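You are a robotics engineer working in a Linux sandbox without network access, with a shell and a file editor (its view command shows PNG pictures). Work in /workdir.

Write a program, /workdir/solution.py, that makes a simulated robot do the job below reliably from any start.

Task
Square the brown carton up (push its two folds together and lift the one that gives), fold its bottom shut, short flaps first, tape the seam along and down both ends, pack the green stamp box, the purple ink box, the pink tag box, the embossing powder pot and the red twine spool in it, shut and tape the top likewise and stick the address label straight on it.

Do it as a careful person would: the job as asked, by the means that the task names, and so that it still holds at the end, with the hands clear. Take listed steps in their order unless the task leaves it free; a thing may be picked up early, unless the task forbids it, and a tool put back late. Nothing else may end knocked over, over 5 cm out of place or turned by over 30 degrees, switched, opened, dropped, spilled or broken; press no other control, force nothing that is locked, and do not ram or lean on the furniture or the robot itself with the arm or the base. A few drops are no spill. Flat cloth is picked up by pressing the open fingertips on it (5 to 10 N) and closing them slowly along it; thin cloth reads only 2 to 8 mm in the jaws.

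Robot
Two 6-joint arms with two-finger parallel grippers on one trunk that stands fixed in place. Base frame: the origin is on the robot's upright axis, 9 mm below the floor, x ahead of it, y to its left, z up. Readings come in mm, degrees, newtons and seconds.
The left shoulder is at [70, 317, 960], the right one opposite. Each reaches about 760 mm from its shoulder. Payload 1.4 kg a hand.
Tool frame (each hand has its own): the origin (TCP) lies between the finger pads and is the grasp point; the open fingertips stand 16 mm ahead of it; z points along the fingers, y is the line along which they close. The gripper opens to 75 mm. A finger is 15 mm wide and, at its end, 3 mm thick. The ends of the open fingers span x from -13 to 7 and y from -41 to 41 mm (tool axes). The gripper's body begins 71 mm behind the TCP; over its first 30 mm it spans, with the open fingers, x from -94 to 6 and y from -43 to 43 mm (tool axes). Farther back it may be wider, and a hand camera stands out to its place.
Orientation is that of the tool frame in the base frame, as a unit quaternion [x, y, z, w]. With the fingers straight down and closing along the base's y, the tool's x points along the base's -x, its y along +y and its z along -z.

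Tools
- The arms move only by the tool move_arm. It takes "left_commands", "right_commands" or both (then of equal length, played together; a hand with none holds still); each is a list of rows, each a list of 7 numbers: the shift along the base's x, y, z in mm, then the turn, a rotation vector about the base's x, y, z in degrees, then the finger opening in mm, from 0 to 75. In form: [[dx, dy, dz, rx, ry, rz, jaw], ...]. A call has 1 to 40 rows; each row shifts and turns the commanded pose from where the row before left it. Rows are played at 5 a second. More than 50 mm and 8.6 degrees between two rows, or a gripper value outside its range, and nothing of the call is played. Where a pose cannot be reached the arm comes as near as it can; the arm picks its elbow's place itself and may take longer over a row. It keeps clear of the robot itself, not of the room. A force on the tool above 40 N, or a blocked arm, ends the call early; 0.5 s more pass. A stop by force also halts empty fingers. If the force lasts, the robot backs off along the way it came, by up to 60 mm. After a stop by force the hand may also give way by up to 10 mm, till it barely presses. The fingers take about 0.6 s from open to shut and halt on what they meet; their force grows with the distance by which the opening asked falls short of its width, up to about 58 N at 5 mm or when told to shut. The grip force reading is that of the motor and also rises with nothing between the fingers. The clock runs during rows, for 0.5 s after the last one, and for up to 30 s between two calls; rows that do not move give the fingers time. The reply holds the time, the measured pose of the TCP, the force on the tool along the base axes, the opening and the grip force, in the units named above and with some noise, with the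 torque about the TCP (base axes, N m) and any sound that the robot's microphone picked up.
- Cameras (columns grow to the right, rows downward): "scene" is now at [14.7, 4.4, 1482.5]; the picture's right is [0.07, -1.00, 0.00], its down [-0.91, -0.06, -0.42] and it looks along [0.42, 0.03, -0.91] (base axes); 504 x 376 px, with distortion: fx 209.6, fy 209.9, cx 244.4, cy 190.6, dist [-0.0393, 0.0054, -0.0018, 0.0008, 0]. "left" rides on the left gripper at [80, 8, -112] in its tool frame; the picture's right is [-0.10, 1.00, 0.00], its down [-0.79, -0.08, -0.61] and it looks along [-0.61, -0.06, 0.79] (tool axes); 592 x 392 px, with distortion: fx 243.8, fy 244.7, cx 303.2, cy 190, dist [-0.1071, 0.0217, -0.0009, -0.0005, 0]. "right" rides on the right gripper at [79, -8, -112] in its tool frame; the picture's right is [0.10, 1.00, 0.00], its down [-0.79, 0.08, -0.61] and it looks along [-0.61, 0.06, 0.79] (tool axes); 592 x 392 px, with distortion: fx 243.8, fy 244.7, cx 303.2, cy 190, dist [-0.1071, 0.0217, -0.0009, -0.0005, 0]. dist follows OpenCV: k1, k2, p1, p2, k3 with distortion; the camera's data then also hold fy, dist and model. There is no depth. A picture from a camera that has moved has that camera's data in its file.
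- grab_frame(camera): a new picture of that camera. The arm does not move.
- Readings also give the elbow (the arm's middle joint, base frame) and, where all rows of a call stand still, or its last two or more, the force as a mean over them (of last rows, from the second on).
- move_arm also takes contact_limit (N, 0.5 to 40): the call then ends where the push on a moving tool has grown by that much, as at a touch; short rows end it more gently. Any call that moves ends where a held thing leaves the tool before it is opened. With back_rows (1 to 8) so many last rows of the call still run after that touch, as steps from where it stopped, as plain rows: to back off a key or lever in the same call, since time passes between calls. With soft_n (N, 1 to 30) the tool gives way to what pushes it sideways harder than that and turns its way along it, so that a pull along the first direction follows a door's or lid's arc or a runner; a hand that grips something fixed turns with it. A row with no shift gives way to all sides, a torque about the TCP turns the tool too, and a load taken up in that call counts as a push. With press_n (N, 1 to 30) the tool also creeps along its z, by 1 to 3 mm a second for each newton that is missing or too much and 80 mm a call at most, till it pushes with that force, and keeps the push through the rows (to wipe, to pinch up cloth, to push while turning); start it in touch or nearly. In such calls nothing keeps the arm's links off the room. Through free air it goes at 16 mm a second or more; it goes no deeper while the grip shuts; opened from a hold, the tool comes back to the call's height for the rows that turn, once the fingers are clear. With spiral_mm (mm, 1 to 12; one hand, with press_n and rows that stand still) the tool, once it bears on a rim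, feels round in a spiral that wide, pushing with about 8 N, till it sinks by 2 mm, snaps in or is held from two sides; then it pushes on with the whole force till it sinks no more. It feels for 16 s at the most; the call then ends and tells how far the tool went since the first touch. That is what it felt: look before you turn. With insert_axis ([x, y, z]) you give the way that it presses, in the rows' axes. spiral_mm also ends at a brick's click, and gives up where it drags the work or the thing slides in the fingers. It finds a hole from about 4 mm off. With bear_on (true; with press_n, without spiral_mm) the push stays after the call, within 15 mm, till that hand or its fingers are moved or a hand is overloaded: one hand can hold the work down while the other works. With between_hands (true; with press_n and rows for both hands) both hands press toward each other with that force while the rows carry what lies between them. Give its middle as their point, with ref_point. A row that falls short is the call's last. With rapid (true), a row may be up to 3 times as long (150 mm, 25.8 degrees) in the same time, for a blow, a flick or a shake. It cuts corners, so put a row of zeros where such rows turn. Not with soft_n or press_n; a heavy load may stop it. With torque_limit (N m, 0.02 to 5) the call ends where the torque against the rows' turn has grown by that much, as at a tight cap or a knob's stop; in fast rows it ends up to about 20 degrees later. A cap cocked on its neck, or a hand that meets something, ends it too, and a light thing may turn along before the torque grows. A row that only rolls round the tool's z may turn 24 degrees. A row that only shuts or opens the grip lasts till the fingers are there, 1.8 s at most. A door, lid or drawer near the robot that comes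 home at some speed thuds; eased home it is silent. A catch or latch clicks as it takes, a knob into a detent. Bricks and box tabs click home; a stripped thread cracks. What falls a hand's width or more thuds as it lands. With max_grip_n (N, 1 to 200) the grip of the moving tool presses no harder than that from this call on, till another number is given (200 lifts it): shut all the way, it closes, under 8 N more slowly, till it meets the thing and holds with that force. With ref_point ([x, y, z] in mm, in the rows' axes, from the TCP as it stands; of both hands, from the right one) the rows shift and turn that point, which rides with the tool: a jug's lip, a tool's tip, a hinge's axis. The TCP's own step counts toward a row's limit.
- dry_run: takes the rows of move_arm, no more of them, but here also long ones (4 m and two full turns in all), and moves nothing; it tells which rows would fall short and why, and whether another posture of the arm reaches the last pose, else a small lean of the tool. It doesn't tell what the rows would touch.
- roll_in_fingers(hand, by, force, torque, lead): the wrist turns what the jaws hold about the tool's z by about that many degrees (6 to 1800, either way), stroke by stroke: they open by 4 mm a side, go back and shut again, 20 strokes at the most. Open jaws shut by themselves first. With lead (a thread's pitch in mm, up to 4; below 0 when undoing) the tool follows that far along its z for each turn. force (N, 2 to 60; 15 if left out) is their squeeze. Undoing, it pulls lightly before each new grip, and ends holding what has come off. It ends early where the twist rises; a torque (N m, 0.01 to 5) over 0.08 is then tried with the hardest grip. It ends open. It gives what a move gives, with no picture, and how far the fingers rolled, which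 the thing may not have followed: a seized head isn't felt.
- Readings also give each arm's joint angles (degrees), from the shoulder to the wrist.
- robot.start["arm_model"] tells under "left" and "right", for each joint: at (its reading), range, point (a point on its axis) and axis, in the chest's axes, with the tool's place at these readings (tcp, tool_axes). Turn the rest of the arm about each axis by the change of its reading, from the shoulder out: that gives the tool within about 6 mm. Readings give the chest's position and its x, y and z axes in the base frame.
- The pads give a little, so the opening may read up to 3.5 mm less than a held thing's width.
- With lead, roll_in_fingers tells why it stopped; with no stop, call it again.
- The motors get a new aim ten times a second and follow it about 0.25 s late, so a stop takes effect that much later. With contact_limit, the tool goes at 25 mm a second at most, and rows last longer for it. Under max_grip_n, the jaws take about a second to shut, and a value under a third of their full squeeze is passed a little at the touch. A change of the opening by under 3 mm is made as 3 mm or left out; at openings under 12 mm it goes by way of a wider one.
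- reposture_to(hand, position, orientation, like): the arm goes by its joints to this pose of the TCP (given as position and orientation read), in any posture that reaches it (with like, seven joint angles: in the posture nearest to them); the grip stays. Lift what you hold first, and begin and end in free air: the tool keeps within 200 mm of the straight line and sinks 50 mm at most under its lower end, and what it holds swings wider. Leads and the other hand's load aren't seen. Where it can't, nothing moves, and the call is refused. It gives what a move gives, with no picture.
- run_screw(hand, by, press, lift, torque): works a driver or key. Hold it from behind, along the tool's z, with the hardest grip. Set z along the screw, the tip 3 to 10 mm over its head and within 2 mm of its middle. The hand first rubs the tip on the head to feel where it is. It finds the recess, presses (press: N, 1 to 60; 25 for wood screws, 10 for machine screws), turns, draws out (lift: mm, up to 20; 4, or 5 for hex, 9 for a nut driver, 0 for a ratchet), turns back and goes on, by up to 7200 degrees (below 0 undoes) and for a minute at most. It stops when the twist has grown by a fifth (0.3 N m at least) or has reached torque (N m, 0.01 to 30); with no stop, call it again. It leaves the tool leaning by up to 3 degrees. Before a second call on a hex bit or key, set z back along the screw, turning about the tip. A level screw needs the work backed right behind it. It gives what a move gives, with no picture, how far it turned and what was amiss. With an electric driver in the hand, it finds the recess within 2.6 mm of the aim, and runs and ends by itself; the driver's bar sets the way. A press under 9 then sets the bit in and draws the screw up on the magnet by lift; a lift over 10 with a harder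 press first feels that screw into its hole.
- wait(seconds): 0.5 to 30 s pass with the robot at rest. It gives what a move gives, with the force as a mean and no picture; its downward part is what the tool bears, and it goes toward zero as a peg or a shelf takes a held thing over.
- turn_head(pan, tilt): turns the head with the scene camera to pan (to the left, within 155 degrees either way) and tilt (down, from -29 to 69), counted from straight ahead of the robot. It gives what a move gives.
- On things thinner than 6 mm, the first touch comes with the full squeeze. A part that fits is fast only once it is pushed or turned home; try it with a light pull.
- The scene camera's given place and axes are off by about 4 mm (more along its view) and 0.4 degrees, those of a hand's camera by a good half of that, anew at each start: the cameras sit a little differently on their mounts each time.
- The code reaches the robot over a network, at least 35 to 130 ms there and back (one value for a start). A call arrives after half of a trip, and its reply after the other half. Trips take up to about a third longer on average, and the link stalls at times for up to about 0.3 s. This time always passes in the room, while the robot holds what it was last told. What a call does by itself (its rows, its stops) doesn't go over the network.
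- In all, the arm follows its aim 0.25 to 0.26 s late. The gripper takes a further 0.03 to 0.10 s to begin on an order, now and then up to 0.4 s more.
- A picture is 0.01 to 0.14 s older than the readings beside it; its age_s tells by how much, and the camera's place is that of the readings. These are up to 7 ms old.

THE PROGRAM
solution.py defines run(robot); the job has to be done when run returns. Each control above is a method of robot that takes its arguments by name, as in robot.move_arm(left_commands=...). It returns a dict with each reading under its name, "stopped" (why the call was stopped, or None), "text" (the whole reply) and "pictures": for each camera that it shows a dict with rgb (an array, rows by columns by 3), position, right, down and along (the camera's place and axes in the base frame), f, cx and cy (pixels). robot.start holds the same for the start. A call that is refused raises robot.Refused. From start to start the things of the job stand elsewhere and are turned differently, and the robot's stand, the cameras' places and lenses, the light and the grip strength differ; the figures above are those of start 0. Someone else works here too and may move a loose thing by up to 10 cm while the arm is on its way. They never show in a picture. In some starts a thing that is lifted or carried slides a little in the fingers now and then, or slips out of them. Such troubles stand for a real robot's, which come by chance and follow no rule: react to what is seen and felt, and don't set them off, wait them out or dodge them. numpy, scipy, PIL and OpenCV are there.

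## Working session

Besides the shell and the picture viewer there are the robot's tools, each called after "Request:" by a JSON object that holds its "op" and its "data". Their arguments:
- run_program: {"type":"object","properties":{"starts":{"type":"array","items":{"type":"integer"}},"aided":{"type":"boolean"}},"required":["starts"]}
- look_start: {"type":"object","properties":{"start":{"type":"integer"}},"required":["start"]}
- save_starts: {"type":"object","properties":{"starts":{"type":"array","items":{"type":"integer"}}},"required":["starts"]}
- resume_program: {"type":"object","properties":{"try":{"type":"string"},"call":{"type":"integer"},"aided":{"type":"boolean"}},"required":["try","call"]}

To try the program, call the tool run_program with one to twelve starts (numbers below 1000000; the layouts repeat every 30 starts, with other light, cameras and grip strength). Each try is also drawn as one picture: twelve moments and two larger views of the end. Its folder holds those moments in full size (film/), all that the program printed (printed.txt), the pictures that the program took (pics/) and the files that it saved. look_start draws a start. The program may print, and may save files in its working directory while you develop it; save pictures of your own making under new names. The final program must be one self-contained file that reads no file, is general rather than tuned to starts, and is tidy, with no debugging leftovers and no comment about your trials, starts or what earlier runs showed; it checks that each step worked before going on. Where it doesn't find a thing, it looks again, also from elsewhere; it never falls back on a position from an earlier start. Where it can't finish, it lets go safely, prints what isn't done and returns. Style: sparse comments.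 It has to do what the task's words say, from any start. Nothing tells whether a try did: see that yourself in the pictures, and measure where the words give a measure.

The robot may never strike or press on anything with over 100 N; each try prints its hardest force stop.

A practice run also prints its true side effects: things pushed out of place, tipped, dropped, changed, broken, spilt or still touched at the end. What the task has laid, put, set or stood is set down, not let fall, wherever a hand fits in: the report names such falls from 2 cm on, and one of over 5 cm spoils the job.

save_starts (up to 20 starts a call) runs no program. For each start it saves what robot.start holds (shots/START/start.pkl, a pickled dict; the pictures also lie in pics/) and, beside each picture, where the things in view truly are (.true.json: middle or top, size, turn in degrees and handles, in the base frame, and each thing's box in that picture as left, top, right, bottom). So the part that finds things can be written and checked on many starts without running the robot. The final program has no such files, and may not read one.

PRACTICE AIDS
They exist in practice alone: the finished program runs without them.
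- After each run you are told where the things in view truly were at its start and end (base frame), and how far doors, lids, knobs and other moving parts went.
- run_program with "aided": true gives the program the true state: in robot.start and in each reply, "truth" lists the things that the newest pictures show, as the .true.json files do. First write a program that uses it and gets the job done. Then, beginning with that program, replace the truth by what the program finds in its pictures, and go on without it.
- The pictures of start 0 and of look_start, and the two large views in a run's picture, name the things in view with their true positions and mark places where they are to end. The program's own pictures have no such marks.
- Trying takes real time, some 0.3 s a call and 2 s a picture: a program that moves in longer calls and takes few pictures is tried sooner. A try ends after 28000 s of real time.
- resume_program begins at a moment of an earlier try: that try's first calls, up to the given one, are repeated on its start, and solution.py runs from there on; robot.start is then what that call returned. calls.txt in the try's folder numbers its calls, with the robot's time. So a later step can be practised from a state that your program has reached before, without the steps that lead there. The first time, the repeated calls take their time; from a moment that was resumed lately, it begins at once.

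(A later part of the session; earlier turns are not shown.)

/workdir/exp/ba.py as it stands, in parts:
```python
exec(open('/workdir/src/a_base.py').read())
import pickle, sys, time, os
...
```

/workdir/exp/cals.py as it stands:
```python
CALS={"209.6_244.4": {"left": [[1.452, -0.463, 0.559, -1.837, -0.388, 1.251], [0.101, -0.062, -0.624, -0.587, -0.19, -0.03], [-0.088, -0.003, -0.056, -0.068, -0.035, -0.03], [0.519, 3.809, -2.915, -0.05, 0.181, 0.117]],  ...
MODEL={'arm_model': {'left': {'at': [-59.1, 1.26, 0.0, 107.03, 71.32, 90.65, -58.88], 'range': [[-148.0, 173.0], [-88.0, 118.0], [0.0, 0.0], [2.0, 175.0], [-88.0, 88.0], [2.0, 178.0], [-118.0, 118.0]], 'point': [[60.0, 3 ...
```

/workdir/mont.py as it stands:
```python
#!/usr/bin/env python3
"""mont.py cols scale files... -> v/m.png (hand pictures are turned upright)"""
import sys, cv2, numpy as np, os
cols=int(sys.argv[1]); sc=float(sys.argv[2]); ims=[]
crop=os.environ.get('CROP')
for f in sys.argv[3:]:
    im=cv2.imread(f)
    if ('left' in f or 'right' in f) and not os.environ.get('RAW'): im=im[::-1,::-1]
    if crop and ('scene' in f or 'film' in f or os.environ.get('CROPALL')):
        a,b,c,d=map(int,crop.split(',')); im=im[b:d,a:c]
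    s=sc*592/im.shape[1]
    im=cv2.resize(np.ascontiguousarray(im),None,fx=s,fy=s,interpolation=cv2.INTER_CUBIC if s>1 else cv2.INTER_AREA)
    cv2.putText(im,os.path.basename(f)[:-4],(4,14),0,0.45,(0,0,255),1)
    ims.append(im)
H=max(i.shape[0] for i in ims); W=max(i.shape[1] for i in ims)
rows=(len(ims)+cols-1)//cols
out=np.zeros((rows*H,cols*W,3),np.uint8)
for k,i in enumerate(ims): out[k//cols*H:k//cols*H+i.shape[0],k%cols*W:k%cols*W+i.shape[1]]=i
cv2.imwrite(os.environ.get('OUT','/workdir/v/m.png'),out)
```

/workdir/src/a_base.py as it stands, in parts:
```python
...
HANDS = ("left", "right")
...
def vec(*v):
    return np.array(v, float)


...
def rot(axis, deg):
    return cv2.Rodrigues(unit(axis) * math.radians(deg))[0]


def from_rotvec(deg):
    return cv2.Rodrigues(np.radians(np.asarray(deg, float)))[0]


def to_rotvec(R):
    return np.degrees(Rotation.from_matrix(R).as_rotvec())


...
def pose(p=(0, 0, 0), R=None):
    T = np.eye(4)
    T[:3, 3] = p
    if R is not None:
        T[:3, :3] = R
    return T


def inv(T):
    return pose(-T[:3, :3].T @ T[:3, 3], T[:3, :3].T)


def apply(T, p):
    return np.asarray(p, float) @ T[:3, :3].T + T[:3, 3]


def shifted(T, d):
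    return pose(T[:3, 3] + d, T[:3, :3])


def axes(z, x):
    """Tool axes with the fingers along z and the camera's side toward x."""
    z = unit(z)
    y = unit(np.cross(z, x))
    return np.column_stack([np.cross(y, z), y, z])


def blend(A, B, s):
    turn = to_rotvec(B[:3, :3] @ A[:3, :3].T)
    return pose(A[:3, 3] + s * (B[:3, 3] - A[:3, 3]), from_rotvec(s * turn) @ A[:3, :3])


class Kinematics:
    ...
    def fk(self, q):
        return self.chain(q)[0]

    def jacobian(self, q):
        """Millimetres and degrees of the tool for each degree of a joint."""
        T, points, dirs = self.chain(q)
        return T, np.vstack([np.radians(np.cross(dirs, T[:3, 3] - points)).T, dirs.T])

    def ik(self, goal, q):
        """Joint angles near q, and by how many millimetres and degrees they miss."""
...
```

Request:
{"op": "run_program", "data": {"starts": [9], "aided": true}}

```text
start 9: the program ran to its end; ended at 18 s after 15 calls; force stops 0; side effects: tape gun is still touched; picture: runs/006_start9/film.png
truly, at the start (base frame, mm): brown carton middle [471.0, 29.0, 742.0], turned -91.0 degrees; green stamp box middle [448.0, 426.0, 762.0], turned -21.0 degrees; brown carton inside top [426.0, 30.0, 819.0], turned -91.0 degrees; purple ink box middle [417.0, 344.0, 760.0], turned -21.0 degrees; pink tag box middle [385.0, 259.0, 758.0], turned -21.0 degrees; embossing powder pot middle [510.0, 358.0, 766.0], turned -21.0 degrees; red twine spool middle [476.0, 269.0, 767.0], turned -21.0 degrees; address label middle [432.0, -468.0, 816.0], turned -102.0 degrees; red tape gun middle [393.0, -287.0, 770.0], turned -11.0 degrees; label feeder middle [458.0, -474.0, 778.0], turned -102.0 degrees; brown carton right bottom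 flap middle [382.0, -150.0, 745.0], turned to -0.0 degrees (shut 90.0, open 0.0); brown carton back bottom flap middle [379.0, -119.0, 752.0], turned to 0.0 degrees (shut 90.0, open 0.0); order goods board middle [449.0, 327.0, 746.0], turned -21.0 degrees; brown carton back wall middle [468.0, -121.0, 752.0], turned to 178.0 degrees (shut 90.0, open 0.0); brown carton back top flap middle [556.0, -123.0, 752.0], turned to 0.0 degrees (shut 90.0, open 0.0)
truly, at the end (base frame, mm): brown carton middle [471.0, 30.0, 742.0], turned -92.0 degrees; green stamp box middle [448.0, 426.0, 762.0], turned -21.0 degrees; brown carton inside top [427.0, 31.0, 819.0], turned -92.0 degrees; purple ink box middle [417.0, 344.0, 760.0], turned -21.0 degrees; pink tag box middle [385.0, 259.0, 758.0], turned -21.0 degrees; embossing powder pot middle [510.0, 358.0, 766.0], turned -21.0 degrees; red twine spool middle [476.0, 269.0, 767.0], turned -21.0 degrees; address label middle [432.0, -468.0, 816.0], turned -102.0 degrees; brown carton back bottom flap middle [378.0, -117.0, 752.0], turned to 0.0 degrees (shut 90.0, open 0.0); red tape gun middle [341.0, -47.0, 834.0], turned 70.0 degrees; brown carton back wall middle [467.0, -120.0, 752.0], turned to 178.0 degrees (shut 90.0, open 0.0); brown carton right wall middle [466.0, -150.0, 745.0], turned to 2.0 degrees (shut 90.0, open 0.0); brown carton front bottom flap middle [382.0, 33.0, 742.0], turned to 0.0 degrees (shut 90.0, open 0.0); brown carton left wall middle [472.0, 60.0, 749.0], turned to 2.0 degrees (shut 90.0, open 0.0); brown carton left bottom flap middle [387.0, 63.0, 749.0], turned to 0.0 degrees (shut 90.0, open 0.0); brown carton left top flap middle [557.0, 58.0, 749.0], turned to 0.0 degrees (shut 90.0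, open 0.0)
truly, parts that move: brown carton right bottom flap turns from 90 (shut) to 0 (open) degrees: -0 at the start, -0 to -0 on the way, -0 at the end; brown carton back bottom flap turns from 90 (shut) to 0 (open) degrees: 0 at the start, 0 to 0 on the way, 0 at the end; brown carton back wall turns from 90 (shut) to 0 (open) degrees: 178 at the start, 178 to 178 on the way, 178 at the end; brown carton back top flap turns from 90 (shut) to 0 (open) degrees: 0 at the start, 0 to 0 on the way, 0 at the end; brown carton front bottom flap turns from 90 (shut) to 0 (open) degrees: 0 at the start, 0 to 0 on the way, 0 at the end; brown carton left bottom flap turns from 90 (shut) to 0 (open) degrees: 0 at the start, 0 to 0 on the way, 0 at the end; brown carton left wall turns from 90 (shut) to 0 (open) degrees: 2 at the start, 2 to 2 on the way, 2 at the end; brown carton left top flap turns from 90 (shut) to 0 (open) degrees: 0 at the start, 0 to 0 on the way, 0 at the end
UNREACHABLE left [383.8 184.2 966.8] [17.8 35.5 62.9 88.  91.2 12.1] 10.727228732305312 2.5321846310399376
UNREACHABLE left [374.  176.8 966.8] [23.3 33.3 66.5 88.  95.  -2.1] 3.6088129213725186 0.8528690950070741
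```

```bash
cd /workdir; R=runs/006_start9; cut -c1-210 $R/log.txt; ./mont.py 3 1.1 $(ls $R/pics/*.png | grep -v 000_ | tail -6)
```

```text
1 t1.9 left [ 301.6  302.2 1000.3] err [1.6 2.2 0.3] [-0.3 -0.2 -0.3] F [-2.8, 0.6, -2.3] [-0.01, -0.09, -0.03] w 75.0 0.1 q [-1.1  3.  96.8 80.  91.4  2.7] 
1 t1.9 right [ 306.4 -287.6  889.8] err [-1.4  0.3  1.8] [ 0.2  0.1 -0.1] F [5.5, -0.2, 0.0] [-0.02, 0.09, -0.04] w 69.9 0.0 q [  4.8 -11.6 135.6  32.4  94.1  13.2] 
2 look right
3 t4.1 right [ 307.7 -287.1  769.8] err [-0.2  0.8  1.8] [ 0.2 -0.1 -0.1] F [-0.4, 0.2, 1.9] [0.02, 0.06, -0.01] w 69.9 0.0 q [  4.9   9.2 150.2  -3.4  94.1  13.2] 
4 look right
5 t5.6 right [ 306.8 -288.9  768.7] err [-1.  -1.   0.7] [-0.4 -0.  -0.6] F [0.8, -1.5, 1.2] [0.07, -0.01, -0.05] w 21.9 55.5 q [  5.    9.4 150.4  -3.7  95.   13.6] 
6 look right
      red tape gun {'centre': [395.0, -281.0, 770.0], 'size': [307.0, 125.0, 58.0], 'yaw': -11.0, 'tilt': 0, 'foot_top_z': [740.0, 799.0], 'handles': [[300.0, -279.0, 770.0]]}
7 t7.8 right [ 289.1 -289.   907.5] err [-18.8  -1.1 -10.5] [-0.3  5.   0.3] F [-3.1, -0.4, -6.1] [-0.04, 0.31, 0.0] w 21.9 56.3 q [  4.9 -12.5 131.5  42.2  94.3  12.8] 
8 look right
      red tape gun {'centre': [374.0, -278.0, 899.0], 'size': [307.0, 125.0, 58.0], 'yaw': -10.0, 'tilt': 5, 'foot_top_z': [855.0, 943.0], 'handles': [[279.0, -279.0, 908.0]]}
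[-0.4, 0.8, -4.7] [-0.03, 0.32, -0.03]
9 t12.8 right [ 323.4 -123.2  839.5] err [-10.1 -12.6  -8.5] [-3.4  2.1 -0.3] F [1.4, -0.4, -0.3] [-0.42, 0.11, 0.02] w 21.9 56.3 q [ 34.4  13.2 121.9  28.   79.1 -36. ] 
10 look scene
      red tape gun {'centre': [341.0, -47.0, 834.0], 'size': [307.0, 125.0, 58.0], 'yaw': 70.0, 'tilt': 5, 'foot_top_z': [792.0, 876.0], 'handles': [[326.0, -140.0, 842.0]]}
UNREACHABLE left [383.8 184.2 966.8] [17.8 35.5 62.9 88.  91.2 12.1] 10.727228732305312 2.5321846310399376
UNREACHABLE left [374.  176.8 966.8] [23.3 33.3 66.5 88.  95.  -2.1] 3.6088129213725186 0.8528690950070741
11 t15.0 left [439.3  80.6 944.5] err [1.5 1.5 1.4] [-0.2  0.2  0.3] F [5.1, -3.6, 1.6] [0.09, 0.08, 0.06] w 75.0 0.1 q [29.1 39.8 57.6 72.5 93.2 13.5] 
12 look left
      red tape gun {'centre': [341.0, -47.0, 834.0], 'size': [307.0, 125.0, 58.0], 'yaw': 70.0, 'tilt': 5, 'foot_top_z': [792.0, 876.0], 'handles': [[326.0, -140.0, 842.0]]}
13 t17.9 left [432.   96.6 941. ] err [ 0.9 -1.  -1.6] [ 0.4 -0.   0.2] F [3.5, -1.9, -0.1] [0.01, -0.03, 0.04] w 75.0 0.0 q [ 26.2  32.1  70.9  70.9  72.8 -68.3] 
14 look left
      red tape gun {'centre': [341.0, -47.0, 834.0], 'size': [307.0, 125.0, 58.0], 'yaw': 70.0, 'tilt': 5, 'foot_top_z': [792.0, 876.0], 'handles': [[326.0, -140.0, 842.0]]}
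```

View /workdir/v/m.png

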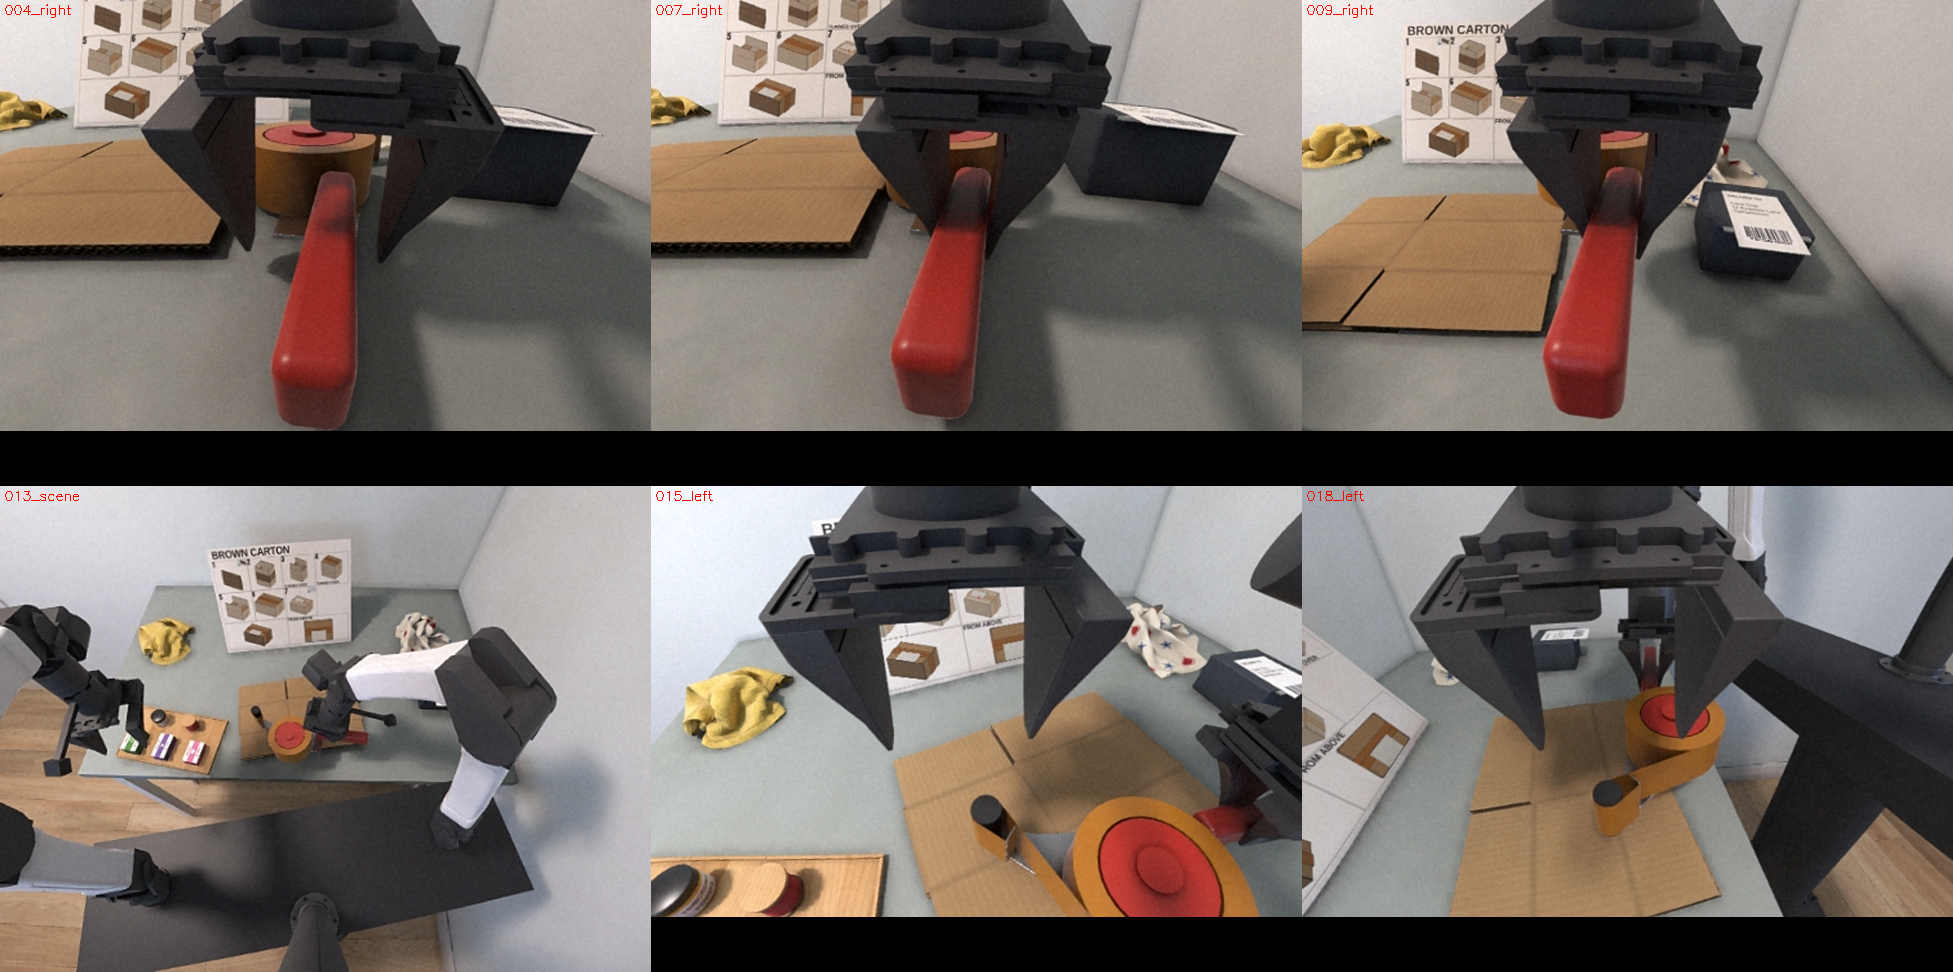

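```bash
cd /workdir; cat > exp/ortho.py <<'EOF'
exec(open('/workdir/src/a_base.py').read())
import pickle
np.set_printoptions(precision=1,suppress=True,linewidth=200)
def Kmat(p): return np.array([[p['f'],0,p['cx']],[0,p['fy'],p['cy']],[0,0,1]])
def proj(p,P):
    c=apply(inv(p['C']),np.reshape(P,(-1,3)))
    return cv2.projectPoints(c,np.zeros(3),np.zeros(3),Kmat(p),p['dist'])[0].reshape(np.shape(P)[:-1]+(2,))
def ortho(p,T,x0,x1,y0,y1,s=4,grid=20):
    xs=np.arange(x0,x1,1/s); ys=np.arange(y1,y0,-1/s)
    P=np.stack(np.meshgrid(xs,ys)+(np.zeros((len(ys),len(xs))),),-1)
    uv=proj(p,apply(T,P)).astype(np.float32)
    im=cv2.remap(p['rgb'][...,::-1].copy(),uv[...,0],uv[...,1],cv2.INTER_CUBIC)
    for x in range(int(np.ceil(x0/grid))*grid,x1,grid):
        cv2.putText(im,str(x),(int((x-x0)*s),12),0,.4,(255,0,0))
        for y in range(int(np.ceil(y0/grid))*grid,y1,grid):
            cv2.drawMarker(im,(int((x-x0)*s),int((y1-y)*s)),(255,255,0),0,5); cv2.putText(im,str(y),(0,int((y1-y)*s)),0,.4,(255,0,0))
    return im
EOF
python3 - <<'EOF'
exec(open('/workdir/exp/ortho.py').read())
G=pose((326,-140,842),rot(Z,70)@rot(Y,5))@pose((0,0,24))
ims=[]
for n in (12,14):
    p=pickle.load(open('/workdir/runs/006_start9/p%03d_left.pkl'%n,'rb'))
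    ims.append(ortho(p,G,60,280,-70,90,4))
    ims.append(cv2.resize(p['rgb'][::-1,::-1,::-1][250:370,230:395].copy(),(880,640),interpolation=cv2.INTER_CUBIC))
cv2.imwrite('/workdir/v/m.png',np.vstack([np.hstack(ims[:2]),np.hstack(ims[2:])]))
EOF
```

```text
(no output)
```

View /workdir/v/m.png

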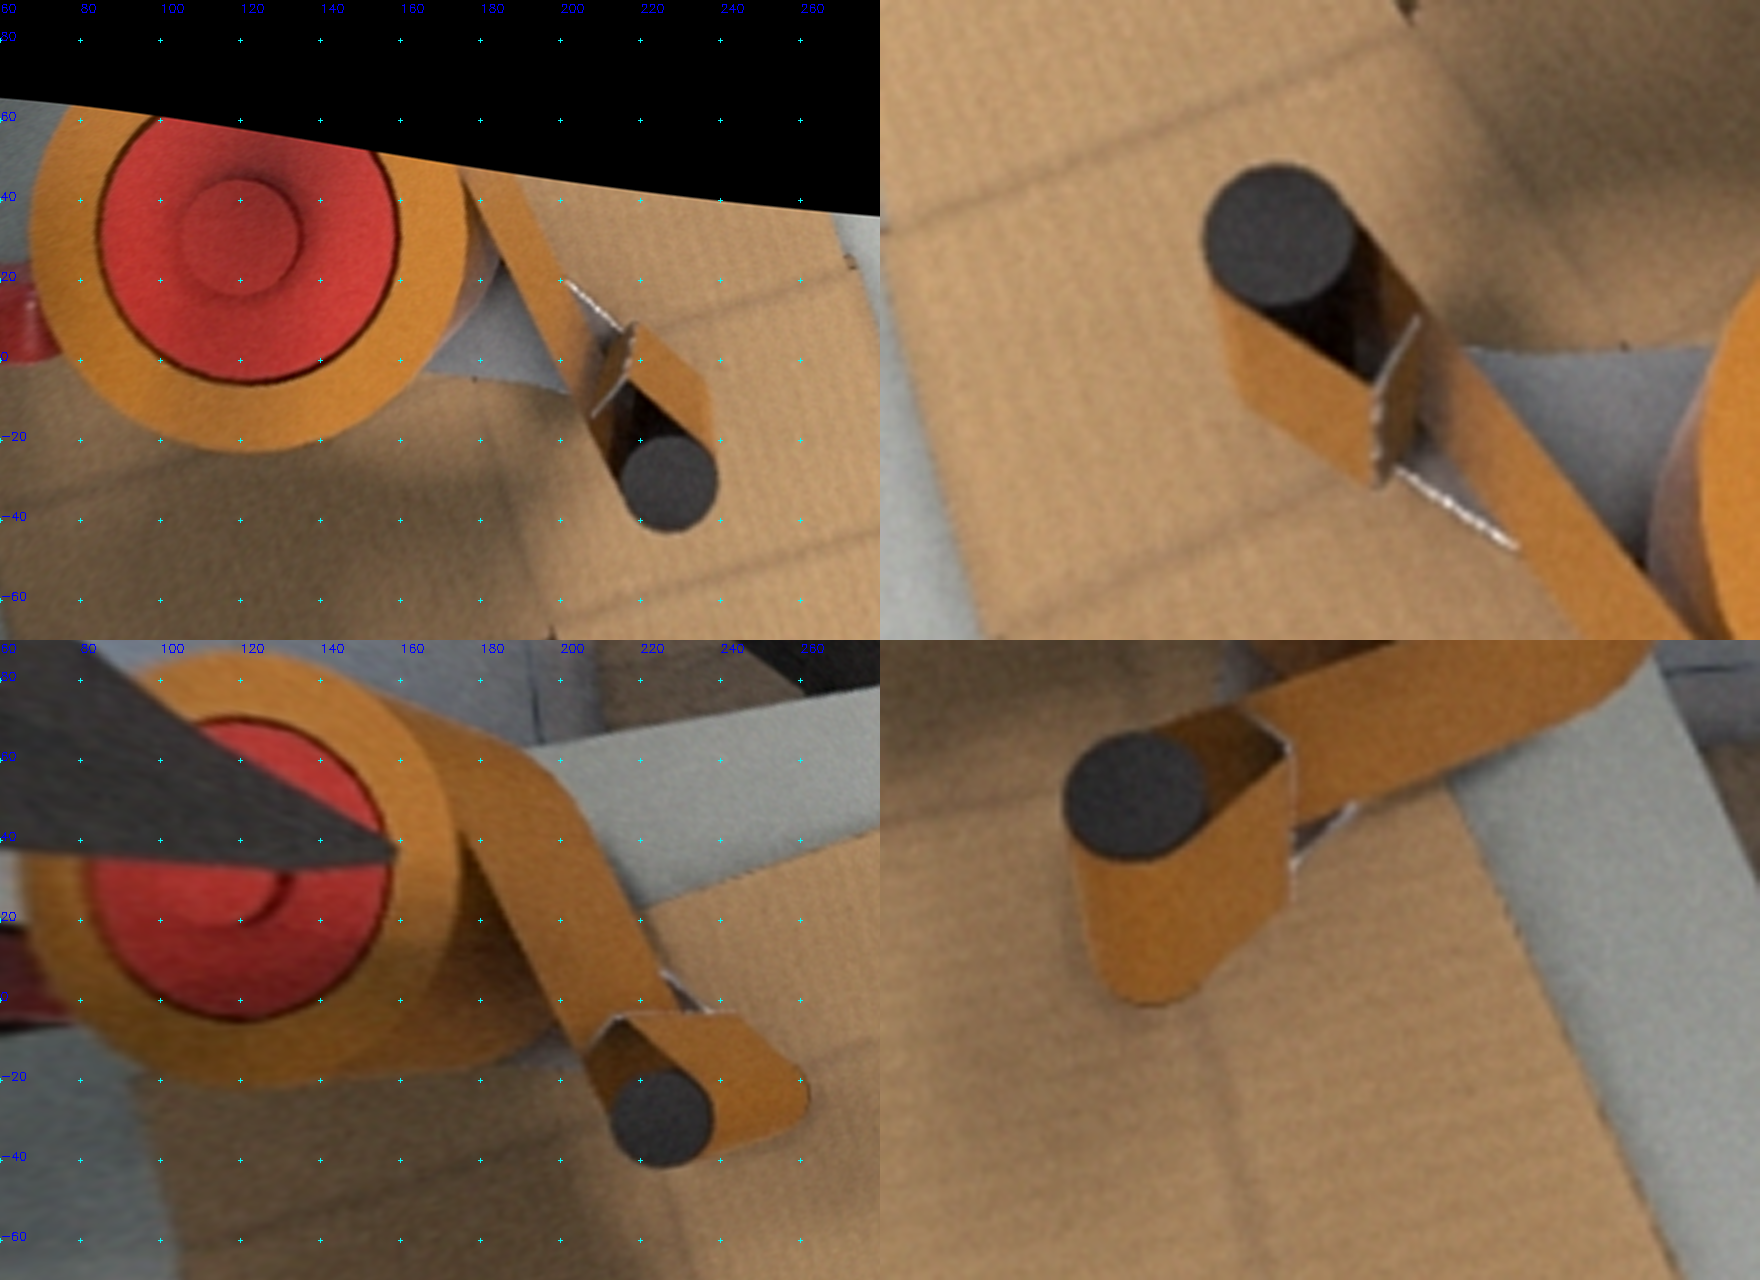

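```bash
cd /workdir; cat > exp/lib0.py <<'EOF'

import pickle, base64
np.set_printoptions(precision=1, suppress=True, linewidth=220)
def log(*a):
    s = " ".join(str(x) for x in a)
    with open("log.txt", "a") as f: f.write(s + "\n")

def tool_pose(r, h):
    return pose(r[h + "_position"], Rotation.from_quat(r[h + "_orientation"]).as_matrix())
KP = vec(80, 80, 80, 10, 10, 10)
class Bot:
    KEEP = ('raw', 'cmd', 'jaw', 'n', 'truth', 'load', 'qc', 'mem', 'bias', 'r')
    def __init__(self, robot, start):
        self.cal = CALS[str(start)]
        self.robot = robot
        self.r = robot.start
        self.kin = {h: Kinematics(MODEL, h) for h in HANDS}
        self.states = {}
        if RESUME:
            self.__dict__.update(pickle.loads(base64.b64decode(RESUME)))
            return
        self.raw = {h: tool_pose(self.r, h) for h in HANDS}
        self.cmd = {h: self.at(h) for h in HANDS}
        self.qc = {h: self.q(h) for h in HANDS}
        self.jaw = {h: 75 for h in HANDS}
        self.load = {h: None for h in HANDS}
        self.bias = {h: np.zeros(6) for h in HANDS}
        self.truth = {}; self.mem = {}
        self.n = 0
        self.note(self.r)
    def call(self, name, **kw):
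        self.save()
        r = getattr(self.robot, name)(**kw); self.n += 1; self.note(r)
        if 'left_position' in r: self.r = {k: v for k, v in r.items() if k != 'pictures'}
        extra = [k for k in r if k not in KNOWN and not k.endswith(KNOWN_END)]
        if extra: log('   EXTRA', {k: r[k] for k in extra})
        return r
    def save(self):
        pass
    def keep(self):
        with open('states.pkl', 'ab') as f: pickle.dump({k: getattr(self, k) for k in self.KEEP}, f)
    def note(self, r):
        for t in r.get('truth', []): self.truth[t['name']] = dict(t, n=self.n)
    def q(self, h):
        return np.array(self.r[h + '_joint angles'])[Kinematics.USED]
    def at(self, h):
        q = self.q(h); K = self.kin[h]
        return K.fk(q + self.err(h, q)) @ inv(K.fk(q)) @ tool_pose(self.r, h)
    def err(self, h, q):
        c = np.array(self.cal[h])
        return c[0] + c[1] * np.radians(q - vec(15, 20, 90, 50, 90, 10))
    def wait(self, s):
        r = self.call('wait', seconds=s); log(self.n, 'wait', [(r[h + '_ft_force'], r[h + '_wrist_torque']) for h in HANDS]); self.keep()
    def look(self, cam):
        r = self.call('grab_frame', camera=cam)
        log(self.n, 'look', cam)
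        p = r['pictures'][cam]
        C = pose(p['position'], Rotation.from_matrix(np.column_stack([p['right'], p['down'], p['along']])).as_matrix())
        if cam != 'scene':
            m = self.cal[cam][3]
            C = self.at(cam) @ inv(tool_pose(self.r, cam)) @ C @ pose(m[:3], from_rotvec(m[3:]))
        pickle.dump(dict(p, C=C, hands={h: self.at(h) for h in HANDS}, truth=r.get('truth')), open('p%03d_%s.pkl' % (self.n, cam), 'wb'))
        cv2.imwrite('p%03d_%s.png' % (self.n, cam), p['rgb'][..., ::-1])
        self.keep()
        return p
    def give(self, h, q, point, force):
        T, J = self.kin[h].jacobian(q)
        arm = T[:3, :3] @ point
        tau = (np.degrees(J[:3]).T @ force + J[3:].T @ np.cross(arm, force)) / 1000
        return np.degrees(tau / KP)
    def play(self, paths, jaws=None, quiet=False, **kw):
        """path items: T or (T, point in tool, force the tool exerts)"""
        n = max(len(p) for p in paths.values())
        for h, j in (jaws or {}).items(): self.jaw[h] = j
        raws = {h: [] for h in paths}
        for h, p in paths.items():
            q = self.qc[h]; K = self.kin[h]
            for T in p:
                push = None
                if isinstance(T, tuple): T, push = T[0], T[1:]
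                o = self.err(h, q); K.at = K.at - o
                q, e, a = K.ik(T, q)
                K.at = K.at + o
                qq = q + self.bias[h]
                if self.load[h]: qq = qq + self.give(h, q, self.load[h][0], self.load[h][1] * Z)
                if push: qq = qq + self.give(h, q, *push)
                raws[h].append((T, K.fk(np.clip(qq, K.low + .3, K.high - .3)), qq))
                if e > 1 or a > 0.5:
                    log('UNREACHABLE', h, T[:3, 3], q, e, a); print('UNREACHABLE', h, T[:3, 3], q, e, a); return None
        for i in range(0, n, 40):
            args = {}
            for h, p in raws.items():
                p = list(p) + [p[-1]] * (n - len(p))
                rows = []
                for G, T, qq in p[i:i + 40]:
                    A = self.raw[h]
                    d, w = T[:3, 3] - A[:3, 3], to_rotvec(T[:3, :3] @ A[:3, :3].T)
                    s = min(1, 49 / (np.linalg.norm(d) + 1e-9), 8.5 / (np.linalg.norm(w) + 1e-9))
                    rows.append([float(x) for x in list(s * d) + list(s * w) + [self.jaw[h]]])
                    self.cmd[h] = G; self.raw[h] = blend(A, T, s); self.qc[h] = qq
                args[h + '_commands'] = rows
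            r = self.call('move_arm', **args, **kw)
            for h in paths:
                M = self.at(h); T = self.cmd[h]
                if not quiet or r['stopped']: log(self.n, 't%.0f' % r['time_s'], h[0], M[:3, 3].round(), 'err', M[:3, 3] - T[:3, 3], to_rotvec(M[:3, :3] @ T[:3, :3].T), 'F', np.array(r[h + '_ft_force']), r[h + '_wrist_torque'], 'w', r[h + '_width'], 'q', self.q(h).round(), r['stopped'] or '')
            if r['stopped']:
                for h in paths: self.cmd[h] = self.at(h); self.raw[h] = tool_pose(r, h); self.qc[h] = self.q(h)
                self.keep()
                break
            self.keep()
        return r
    def line(self, A, B, speed=40, turn=7, n=1):
        d = B[:3, 3] - A[:3, 3]; w = to_rotvec(B[:3, :3] @ A[:3, :3].T)
        n = int(max(n, np.ceil(np.linalg.norm(d) / speed), np.ceil(np.linalg.norm(w) / turn)))
        return [blend(A, B, (i + 1) / n) for i in range(n)]
    def go(self, h, *Ts, jaw=None, speed=40, turn=7, push=None, **kw):
        p = []; A = self.cmd[h]
        for T in Ts:
            p += self.line(A, T, speed, turn); A = T
        if push: p = [(T,) + push for T in p]
        return self.play({h: p}, None if jaw is None else {h: jaw}, **kw)
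    def swing(self, h, T, jaw=None, seed=None):
        K = self.kin[h]
        q0 = K.ik(self.cmd[h], self.q(h))[0]; q1, e, a = K.ik(T, q0 if seed is None else seed)
        if e > 1 or a > .5: print('SWING unreachable', T[:3, 3], q1, e, a); return None
        n = 2
        while True:
            p = [K.fk(q0 + (q1 - q0) * i / n) for i in range(n + 1)]
            if all(len(self.line(A, B)) == 1 for A, B in zip(p, p[1:])): break
            n += 1
        return self.play({h: p[1:]}, None if jaw is None else {h: jaw})
    def both(self, L, R, speed=40, turn=7, jaws=None, **kw):
        n = max(len(self.line(self.cmd['left'], L, speed, turn)), len(self.line(self.cmd['right'], R, speed, turn)))
        return self.play({'left': self.line(self.cmd['left'], L, speed, turn, n), 'right': self.line(self.cmd['right'], R, speed, turn, n)}, jaws, **kw)
    def grip(self, h, jaw, **kw):
        return self.play({h: [self.cmd[h]] * 2}, {h: jaw}, **kw)
    def tell(self, *words):
        for n, t in self.truth.items():
            if any(w in n for w in words) and t['n'] == self.n:
                log('     ', n.replace('brown carton', 'C'), {k: v for k, v in t.items() if k not in ('name', 'box', 'moves', 'shut_open', 'n')})
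    def angles(self):
        log('      ', ' '.join('%s=%d' % (''.join(w[0] for w in n.split()[2:]).upper()[:2], t['now']) for n, t in sorted(self.truth.items()) if 'now' in t and t['n'] == self.n),
            *[(t['centre'], t['yaw'], t['tilt']) for n, t in self.truth.items() if n == 'brown carton' and t['n'] == self.n])
KNOWN = {'stopped', 'text', 'time_s', 'chest position', 'chest axes', 'head pan, tilt', 'truth', 'pictures', 'taken'}
KNOWN_END = ('_position', '_orientation', '_ft_force', '_wrist_torque', '_width', '_grasp_force', '_joint angles', '_elbow', "tool's z of", 'mean force')
EOF
cat > mk.sh <<'EOF'
#!/bin/bash
# mk.sh exp.py [run call]
cd /workdir
python3 - "$@" <<'PY'
import sys,pickle,base64
res=None
if len(sys.argv)>2:
    f=open(f'runs/{sys.argv[2]}/states.pkl','rb')
    try:
        while True:
            s=pickle.load(f)
            if s['n']==int(sys.argv[3]): res=base64.b64encode(pickle.dumps(s)).decode()
    except EOFError: pass
    assert res
src=''.join(open(f).read() for f in ('src/a_base.py','exp/cals.py','exp/lib0.py'))+'RESUME=%r\n'%res+''.join(open(f).read() for f in sys.argv[1].split(','))
compile(src,'s','exec'); open('solution.py','w').write(src)
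PY
EOF
cat > fake.py <<'EOF'
"""Runs solution.py against an ideal robot, to catch errors and unreachable poses."""
import pickle, json, sys, os, numpy as np, shutil
from scipy.spatial.transform import Rotation
ns={}; exec(open('/workdir/solution.py').read(),ns)
n=sys.argv[1]
class R:
    class Refused(Exception): pass
    def __init__(s):
        s.start=pickle.load(open(f'/workdir/shots/{n}/start.pkl','rb'))
        s.start['truth']=[t for c in ('scene','left','right') for t in json.load(open(f'/workdir/shots/{n}/pics/000_{c}.true.json'))['things']]
        s.r=dict(s.start); s.r.pop('arm_model'); s.K={h:ns['Kinematics'](s.start,h) for h in ('left','right')}
        if ns.get('RESUME'):
            st=pickle.loads(ns['base64'].b64decode(ns['RESUME'])); s.r.update(st['r']); s.T=dict(st['raw'])
        else: s.T={h:ns['tool_pose'](s.r,h) for h in s.K}
    def move_arm(s,**kw):
        for h in s.K:
            q=np.array(s.r[h+'_joint angles'])[[0,1,3,4,5,6]]
            for r in kw.get(h+'_commands',[]):
                s.T[h]=ns['pose'](s.T[h][:3,3]+r[:3],ns['from_rotvec'](r[3:6])@s.T[h][:3,:3]); q=s.K[h].ik(s.T[h],q)[0]; s.r[h+'_width']=r[6]
            s.r[h+'_joint angles']=list(np.insert(q,2,0)); s.r[h+'_position']=list(s.T[h][:3,3]); s.r[h+'_orientation']=list(Rotation.from_matrix(s.T[h][:3,:3]).as_quat())
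        return dict(s.r)
    def __getattr__(s,k): return lambda **kw: dict(s.r)
shutil.rmtree('/tmp/fake',ignore_errors=True); os.makedirs('/tmp/fake'); os.chdir('/tmp/fake')
ns['run'](R())
EOF
cat > exp/e4.py <<'EOF'
ROLLER = vec(234.5, -32.5, 0)
def gun_at(p, az, phi):
    R = rot(Z, az) @ rot(Y, phi) @ rot(X, 90)
    return pose(np.array(p) - R @ ROLLER, R)
def run(robot):
    b = Bot(robot, 9)
    g = b.truth['red tape gun']
    G0 = pose(g['handles'][0], rot(Z, g['yaw']))
    H = pose((30, 0, -4), rot(Y, -35) @ axes(-Z, -X))
    b.both(pose((300, 300, 1000), axes(-Z, -X)), shifted(G0 @ H, 120 * Z - 6 * Y), jaws={'right': 70, 'left': 75})
    b.go('right', shifted(G0 @ H, -6 * Y), speed=15)
    b.grip('right', 0)
    b.load['right'] = (apply(inv(H), (105, 10, 0)), 3.2)
    b.go('right', shifted(G0 @ H, 150 * Z + 50 * X), speed=20); b.look('right'); b.tell('gun')
    tip = apply(inv(H), ROLLER)
    az = 30; d = rot(Z, az) @ X
    p0 = vec(560, 0, 752 + 12)
    def gun(s, up, phi, f=0, speed=10):
        b.go('right', gun_at(p0 - s * d + up * Z, az, phi) @ H, speed=speed, turn=3, push=(tip, -f * Z))
        log('      roller', apply(b.at('right'), tip) - p0)
    b.swing('right', gun_at(p0 + 80 * Z, az, 60) @ H)
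    b.go('left', pose((490, 110, 790), rot(Z, -60) @ rot(Y, -10) @ axes(-Z, -X)))
    gun(0, 15, 60); b.look('left'); b.look('scene'); b.tell('gun', 'tape')
    gun(0, 0, 60, 6); b.look('left'); b.tell('tape'); b.angles()
    for s in (30, 60, 90):
        gun(s, 0, 60, 6); b.look('left'); b.tell('tape'); b.angles()
    gun(120, 20, 60); b.look('left'); b.tell('tape'); b.angles()
    gun(120, 50, 60); b.look('left'); b.tell('tape'); b.angles()
    gun(100, 70, 60); b.look('left'); b.tell('tape'); b.angles()
    gun(80, 100, 60); b.look('left'); b.look('scene'); b.tell('tape'); b.angles()
EOF
./mk.sh exp/e4.py && python3 fake.py 9
```

```text
SWING unreachable [ 493.8  -33.6 1037.4] [12.9 64.8 18.  88.  29.8 59.8] 9.916346177521385 4.937740939423192
```

Request:
{"op": "run_program", "data": {"starts": [9], "aided": true}}

```text
start 9: the program ran to its end; ended at 28 s after 26 calls; force stops 0; side effects: tape gun is still touched; picture: runs/007_start9/film.png
truly, at the start (base frame, mm): brown carton middle [471.0, 29.0, 742.0], turned -91.0 degrees; green stamp box middle [448.0, 426.0, 762.0], turned -21.0 degrees; brown carton inside top [426.0, 30.0, 819.0], turned -91.0 degrees; purple ink box middle [417.0, 344.0, 760.0], turned -21.0 degrees; pink tag box middle [385.0, 259.0, 758.0], turned -21.0 degrees; embossing powder pot middle [510.0, 358.0, 766.0], turned -21.0 degrees; red twine spool middle [476.0, 269.0, 767.0], turned -21.0 degrees; address label middle [432.0, -468.0, 816.0], turned -102.0 degrees; red tape gun middle [393.0, -287.0, 770.0], turned -11.0 degrees; label feeder middle [458.0, -474.0, 778.0], turned -102.0 degrees; brown carton right bottom flap middle [382.0, -150.0, 745.0], turned to -0.0 degrees (shut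 90.0, open 0.0); brown carton back bottom flap middle [379.0, -119.0, 752.0], turned to 0.0 degrees (shut 90.0, open 0.0); order goods board middle [449.0, 327.0, 746.0], turned -21.0 degrees; brown carton back wall middle [468.0, -121.0, 752.0], turned to 178.0 degrees (shut 90.0, open 0.0); brown carton back top flap middle [556.0, -123.0, 752.0], turned to 0.0 degrees (shut 90.0, open 0.0)
truly, at the end (base frame, mm): brown carton middle [471.0, 29.0, 742.0], turned -91.0 degrees; brown carton inside top [426.0, 30.0, 819.0], turned -91.0 degrees; purple ink box middle [417.0, 344.0, 760.0], turned -21.0 degrees; pink tag box middle [385.0, 259.0, 758.0], turned -21.0 degrees; red twine spool middle [476.0, 269.0, 767.0], turned -21.0 degrees; address label middle [432.0, -468.0, 816.0], turned -102.0 degrees; red tape gun middle [467.0, -50.0, 1017.0], turned 31.0 degrees; brown carton left wall middle [471.0, 59.0, 749.0], turned to 2.0 degrees (shut 90.0, open 0.0); brown carton left top flap middle [556.0, 57.0, 749.0], turned to 0.4 degrees (shut 90.0, open 0.0); brown carton front top flap middle [559.0, 27.0, 742.0], turned to 0.0 degrees (shut 90.0, open 0.0); brown carton left bottom flap middle [386.0, 60.0, 749.0], turned to 0.0 degrees (shut 90.0, open 0.0); brown carton front bottom flap middle [382.0, 30.0, 742.0], turned to 0.0 degrees (shut 90.0, open 0.0); order goods board middle [449.0, 327.0, 746.0], turned -21.0 degrees; brown carton back wall middle [468.0, -121.0, 752.0], turned to 178.0 degrees (shut 90.0, open 0.0); brown carton back top flap middle [556.0, -123.0, 751.0], turned to 0.5 degrees (shut 90.0, open 0.0); brown carton back bottom flap middle [379.0, -119.0, 752.0], turned to 0.0 degrees (shut 90.0, open 0.0)
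truly, parts that move: brown carton right bottom flap turns from 90 (shut) to 0 (open) degrees: -0 at the start, -0 to -0 on the way, -0 at the end; brown carton back bottom flap turns from 90 (shut) to 0 (open) degrees: 0 at the start, 0 to 0 on the way, 0 at the end; brown carton back wall turns from 90 (shut) to 0 (open) degrees: 178 at the start, 178 to 178 on the way, 178 at the end; brown carton back top flap turns from 90 (shut) to 0 (open) degrees: 0 at the start, 0 to 0.5 on the way, 0.5 at the end; brown carton front bottom flap turns from 90 (shut) to 0 (open) degrees: 0 at the start, 0 to 0 on the way, 0 at the end; brown carton left bottom flap turns from 90 (shut) to 0 (open) degrees: 0 at the start, 0 to 0 on the way, 0 at the end; brown carton left wall turns from 90 (shut) to 0 (open) degrees: 2 at the start, 2 to 2 on the way, 2 at the end; brown carton left top flap turns from 90 (shut) to 0 (open) degrees: 0 at the start, 0 to 0.4 on the way, 0.4 at the end
SWING unreachable [ 493.8  -33.6 1037.4] [12.9 64.8 18.  88.  29.8 59.8] 9.916346177521518 4.9377409394232155
```

```bash
cd /workdir; R=runs/007_start9; grep -v "look\|red tape\|=" $R/log.txt | cut -c1-190;  grep "red tape" $R/log.txt | sed -n '2p;5p'; ./mont.py 4 0.8 $R/p*_left.png $R/p*_scene.png
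```

```text
1 t2 l [ 301.  302. 1000.] err [1.4 2.2 0.3] [-0.3 -0.2 -0.3] F [-4.6  1.  -3.6] [-0.01, -0.11, -0.07] w 75.0 q [-1.  3. 97. 80. 91.  3.] 
1 t2 r [ 326. -298.  887.] err [-1.1 -0.6  1.3] [-0.1  0.4  0.2] F [ 2.  -1.9  1.2] [0.04, 0.14, 0.16] w 69.9 q [  5. -19. 146.  15.  98.  11.] 
2 t4 r [ 328. -297.  769.] err [0.2 1.  2.5] [-0.  -0.1 -0. ] F [ 0.8 -0.4  4.4] [-0.04, 0.12, 0.03] w 69.9 q [  5.   8. 161. -28.  98.  12.] 
3 t5 r [ 326. -298.  767.] err [-1.3 -0.5  0.5] [-0.2 -0.2 -0.3] F [-1.5 -0.1  2.1] [-0.12, 0.13, -0.04] w 21.9 q [  5.   9. 161. -29.  98.  12.] 
4 t8 r [ 373. -292.  911.] err [-4.4 -0.6 -4.5] [-0.3  1.1  0.2] F [ 0.2 -0.7 -7.5] [-0.01, 0.13, 0.03] w 21.9 q [  6. -10. 133.  20.  98.  12.] 
6 t10 l [492. 111. 792.] err [1.7 1.5 1.6] [ 0.4 -0.2  0.3] F [ 7.4 -1.9 -1.1] [-0.03, 0.1, 0.11] w 75.0 q [ 24.  54.  68.  49.  86. -31.] 
7 t17 r [493. -36. 967.] err [-0.5 -2.3 -5.2] [-1.6 -0.1  0.1] F [-13.1  -1.3  -6.8] [-0.15, 0.05, 0.03] w 21.9 q [14. 57. 47. 69. 30. 58.] 
      roller [-0.3 -7.7  9. ]
10 t18 r [491. -36. 948.] err [-2.7 -2.4 -9. ] [-2.5  2.5 -0.8] F [-5.6 -1.   2.3] [-0.13, -0.14, -0.06] w 21.9 q [14. 58. 50. 66. 31. 60.] 
      roller [-10.8 -11.9 -13. ]
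12 t20 r [466. -48. 948.] err [-2.3  0.3 -9.5] [-2.2  1.7 -0.1] F [11.7  0.8  1.7] [-0.03, -0.17, -0.04] w 21.9 q [13. 50. 65. 61. 30. 57.] 
      roller [-33.9 -22.3 -12.5]
14 t21 r [441. -64. 948.] err [-1.  -0.6 -9.3] [-2.2  1.9 -0.3] F [4.1 0.5 2.2] [0.02, -0.18, 0.01] w 21.9 q [12. 43. 76. 58. 30. 55.] 
      roller [-59.4 -38.5 -12.5]
16 t22 r [414. -79. 948.] err [-1.9 -0.5 -9. ] [-2.1  2.1 -0.3] F [-2.6  2.   1.4] [0.07, -0.2, 0.02] w 21.9 q [11. 38. 86. 56. 31. 52.] 
      roller [-87.  -53.  -12.4]
18 t24 r [389. -94. 971.] err [-0.5 -0.1 -6.4] [-1.1  0.5  0.1] F [ 6.   0.  -4.5] [-0.08, 0.19, 0.0] w 21.9 q [ 9. 31. 93. 58. 30. 48.] 
      roller [-106.2  -63.8   12.4]
20 t25 r [390. -93. 999.] err [ 0.   0.4 -8.6] [-1.2  0.6  0.2] F [-0.7  0.4 -5.6] [-0.13, 0.13, -0.01] w 21.9 q [ 9. 29. 88. 64. 30. 48.] 
      roller [-106.   -63.3   40.1]
22 t26 r [ 407.  -86. 1023.] err [-0.2 -2.  -4.7] [-1.1  0.  -0.1] F [-10.4   1.1  -6.8] [-0.14, 0.09, 0.03] w 21.9 q [10. 31. 80. 69. 30. 50.] 
      roller [-86.8 -55.8  64.6]
24 t28 r [ 424.  -75. 1052.] err [-0.2 -1.9 -5.7] [-1.1 -0.3 -0.2] F [-5.   0.2 -5.4] [-0.11, 0.08, -0.01] w 21.9 q [11. 35. 68. 75. 30. 52.] 
      roller [-68.3 -45.9  94.1]
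      red tape gun {'centre': [531.0, -9.0, 931.0], 'size': [307.0, 125.0, 58.0], 'yaw': 31.0, 'tilt': 90, 'foot_top_z': [767.0, 1096.0], 'handles': [[480.0, -40.0, 1005.0]]}
      red tape gun {'centre': [482.0, -37.0, 914.0], 'size': [307.0, 125.0, 58.0], 'yaw': 32.0, 'tilt': 90, 'foot_top_z': [749.0, 1079.0], 'handles': [[432.0, -68.0, 989.0]]}
```

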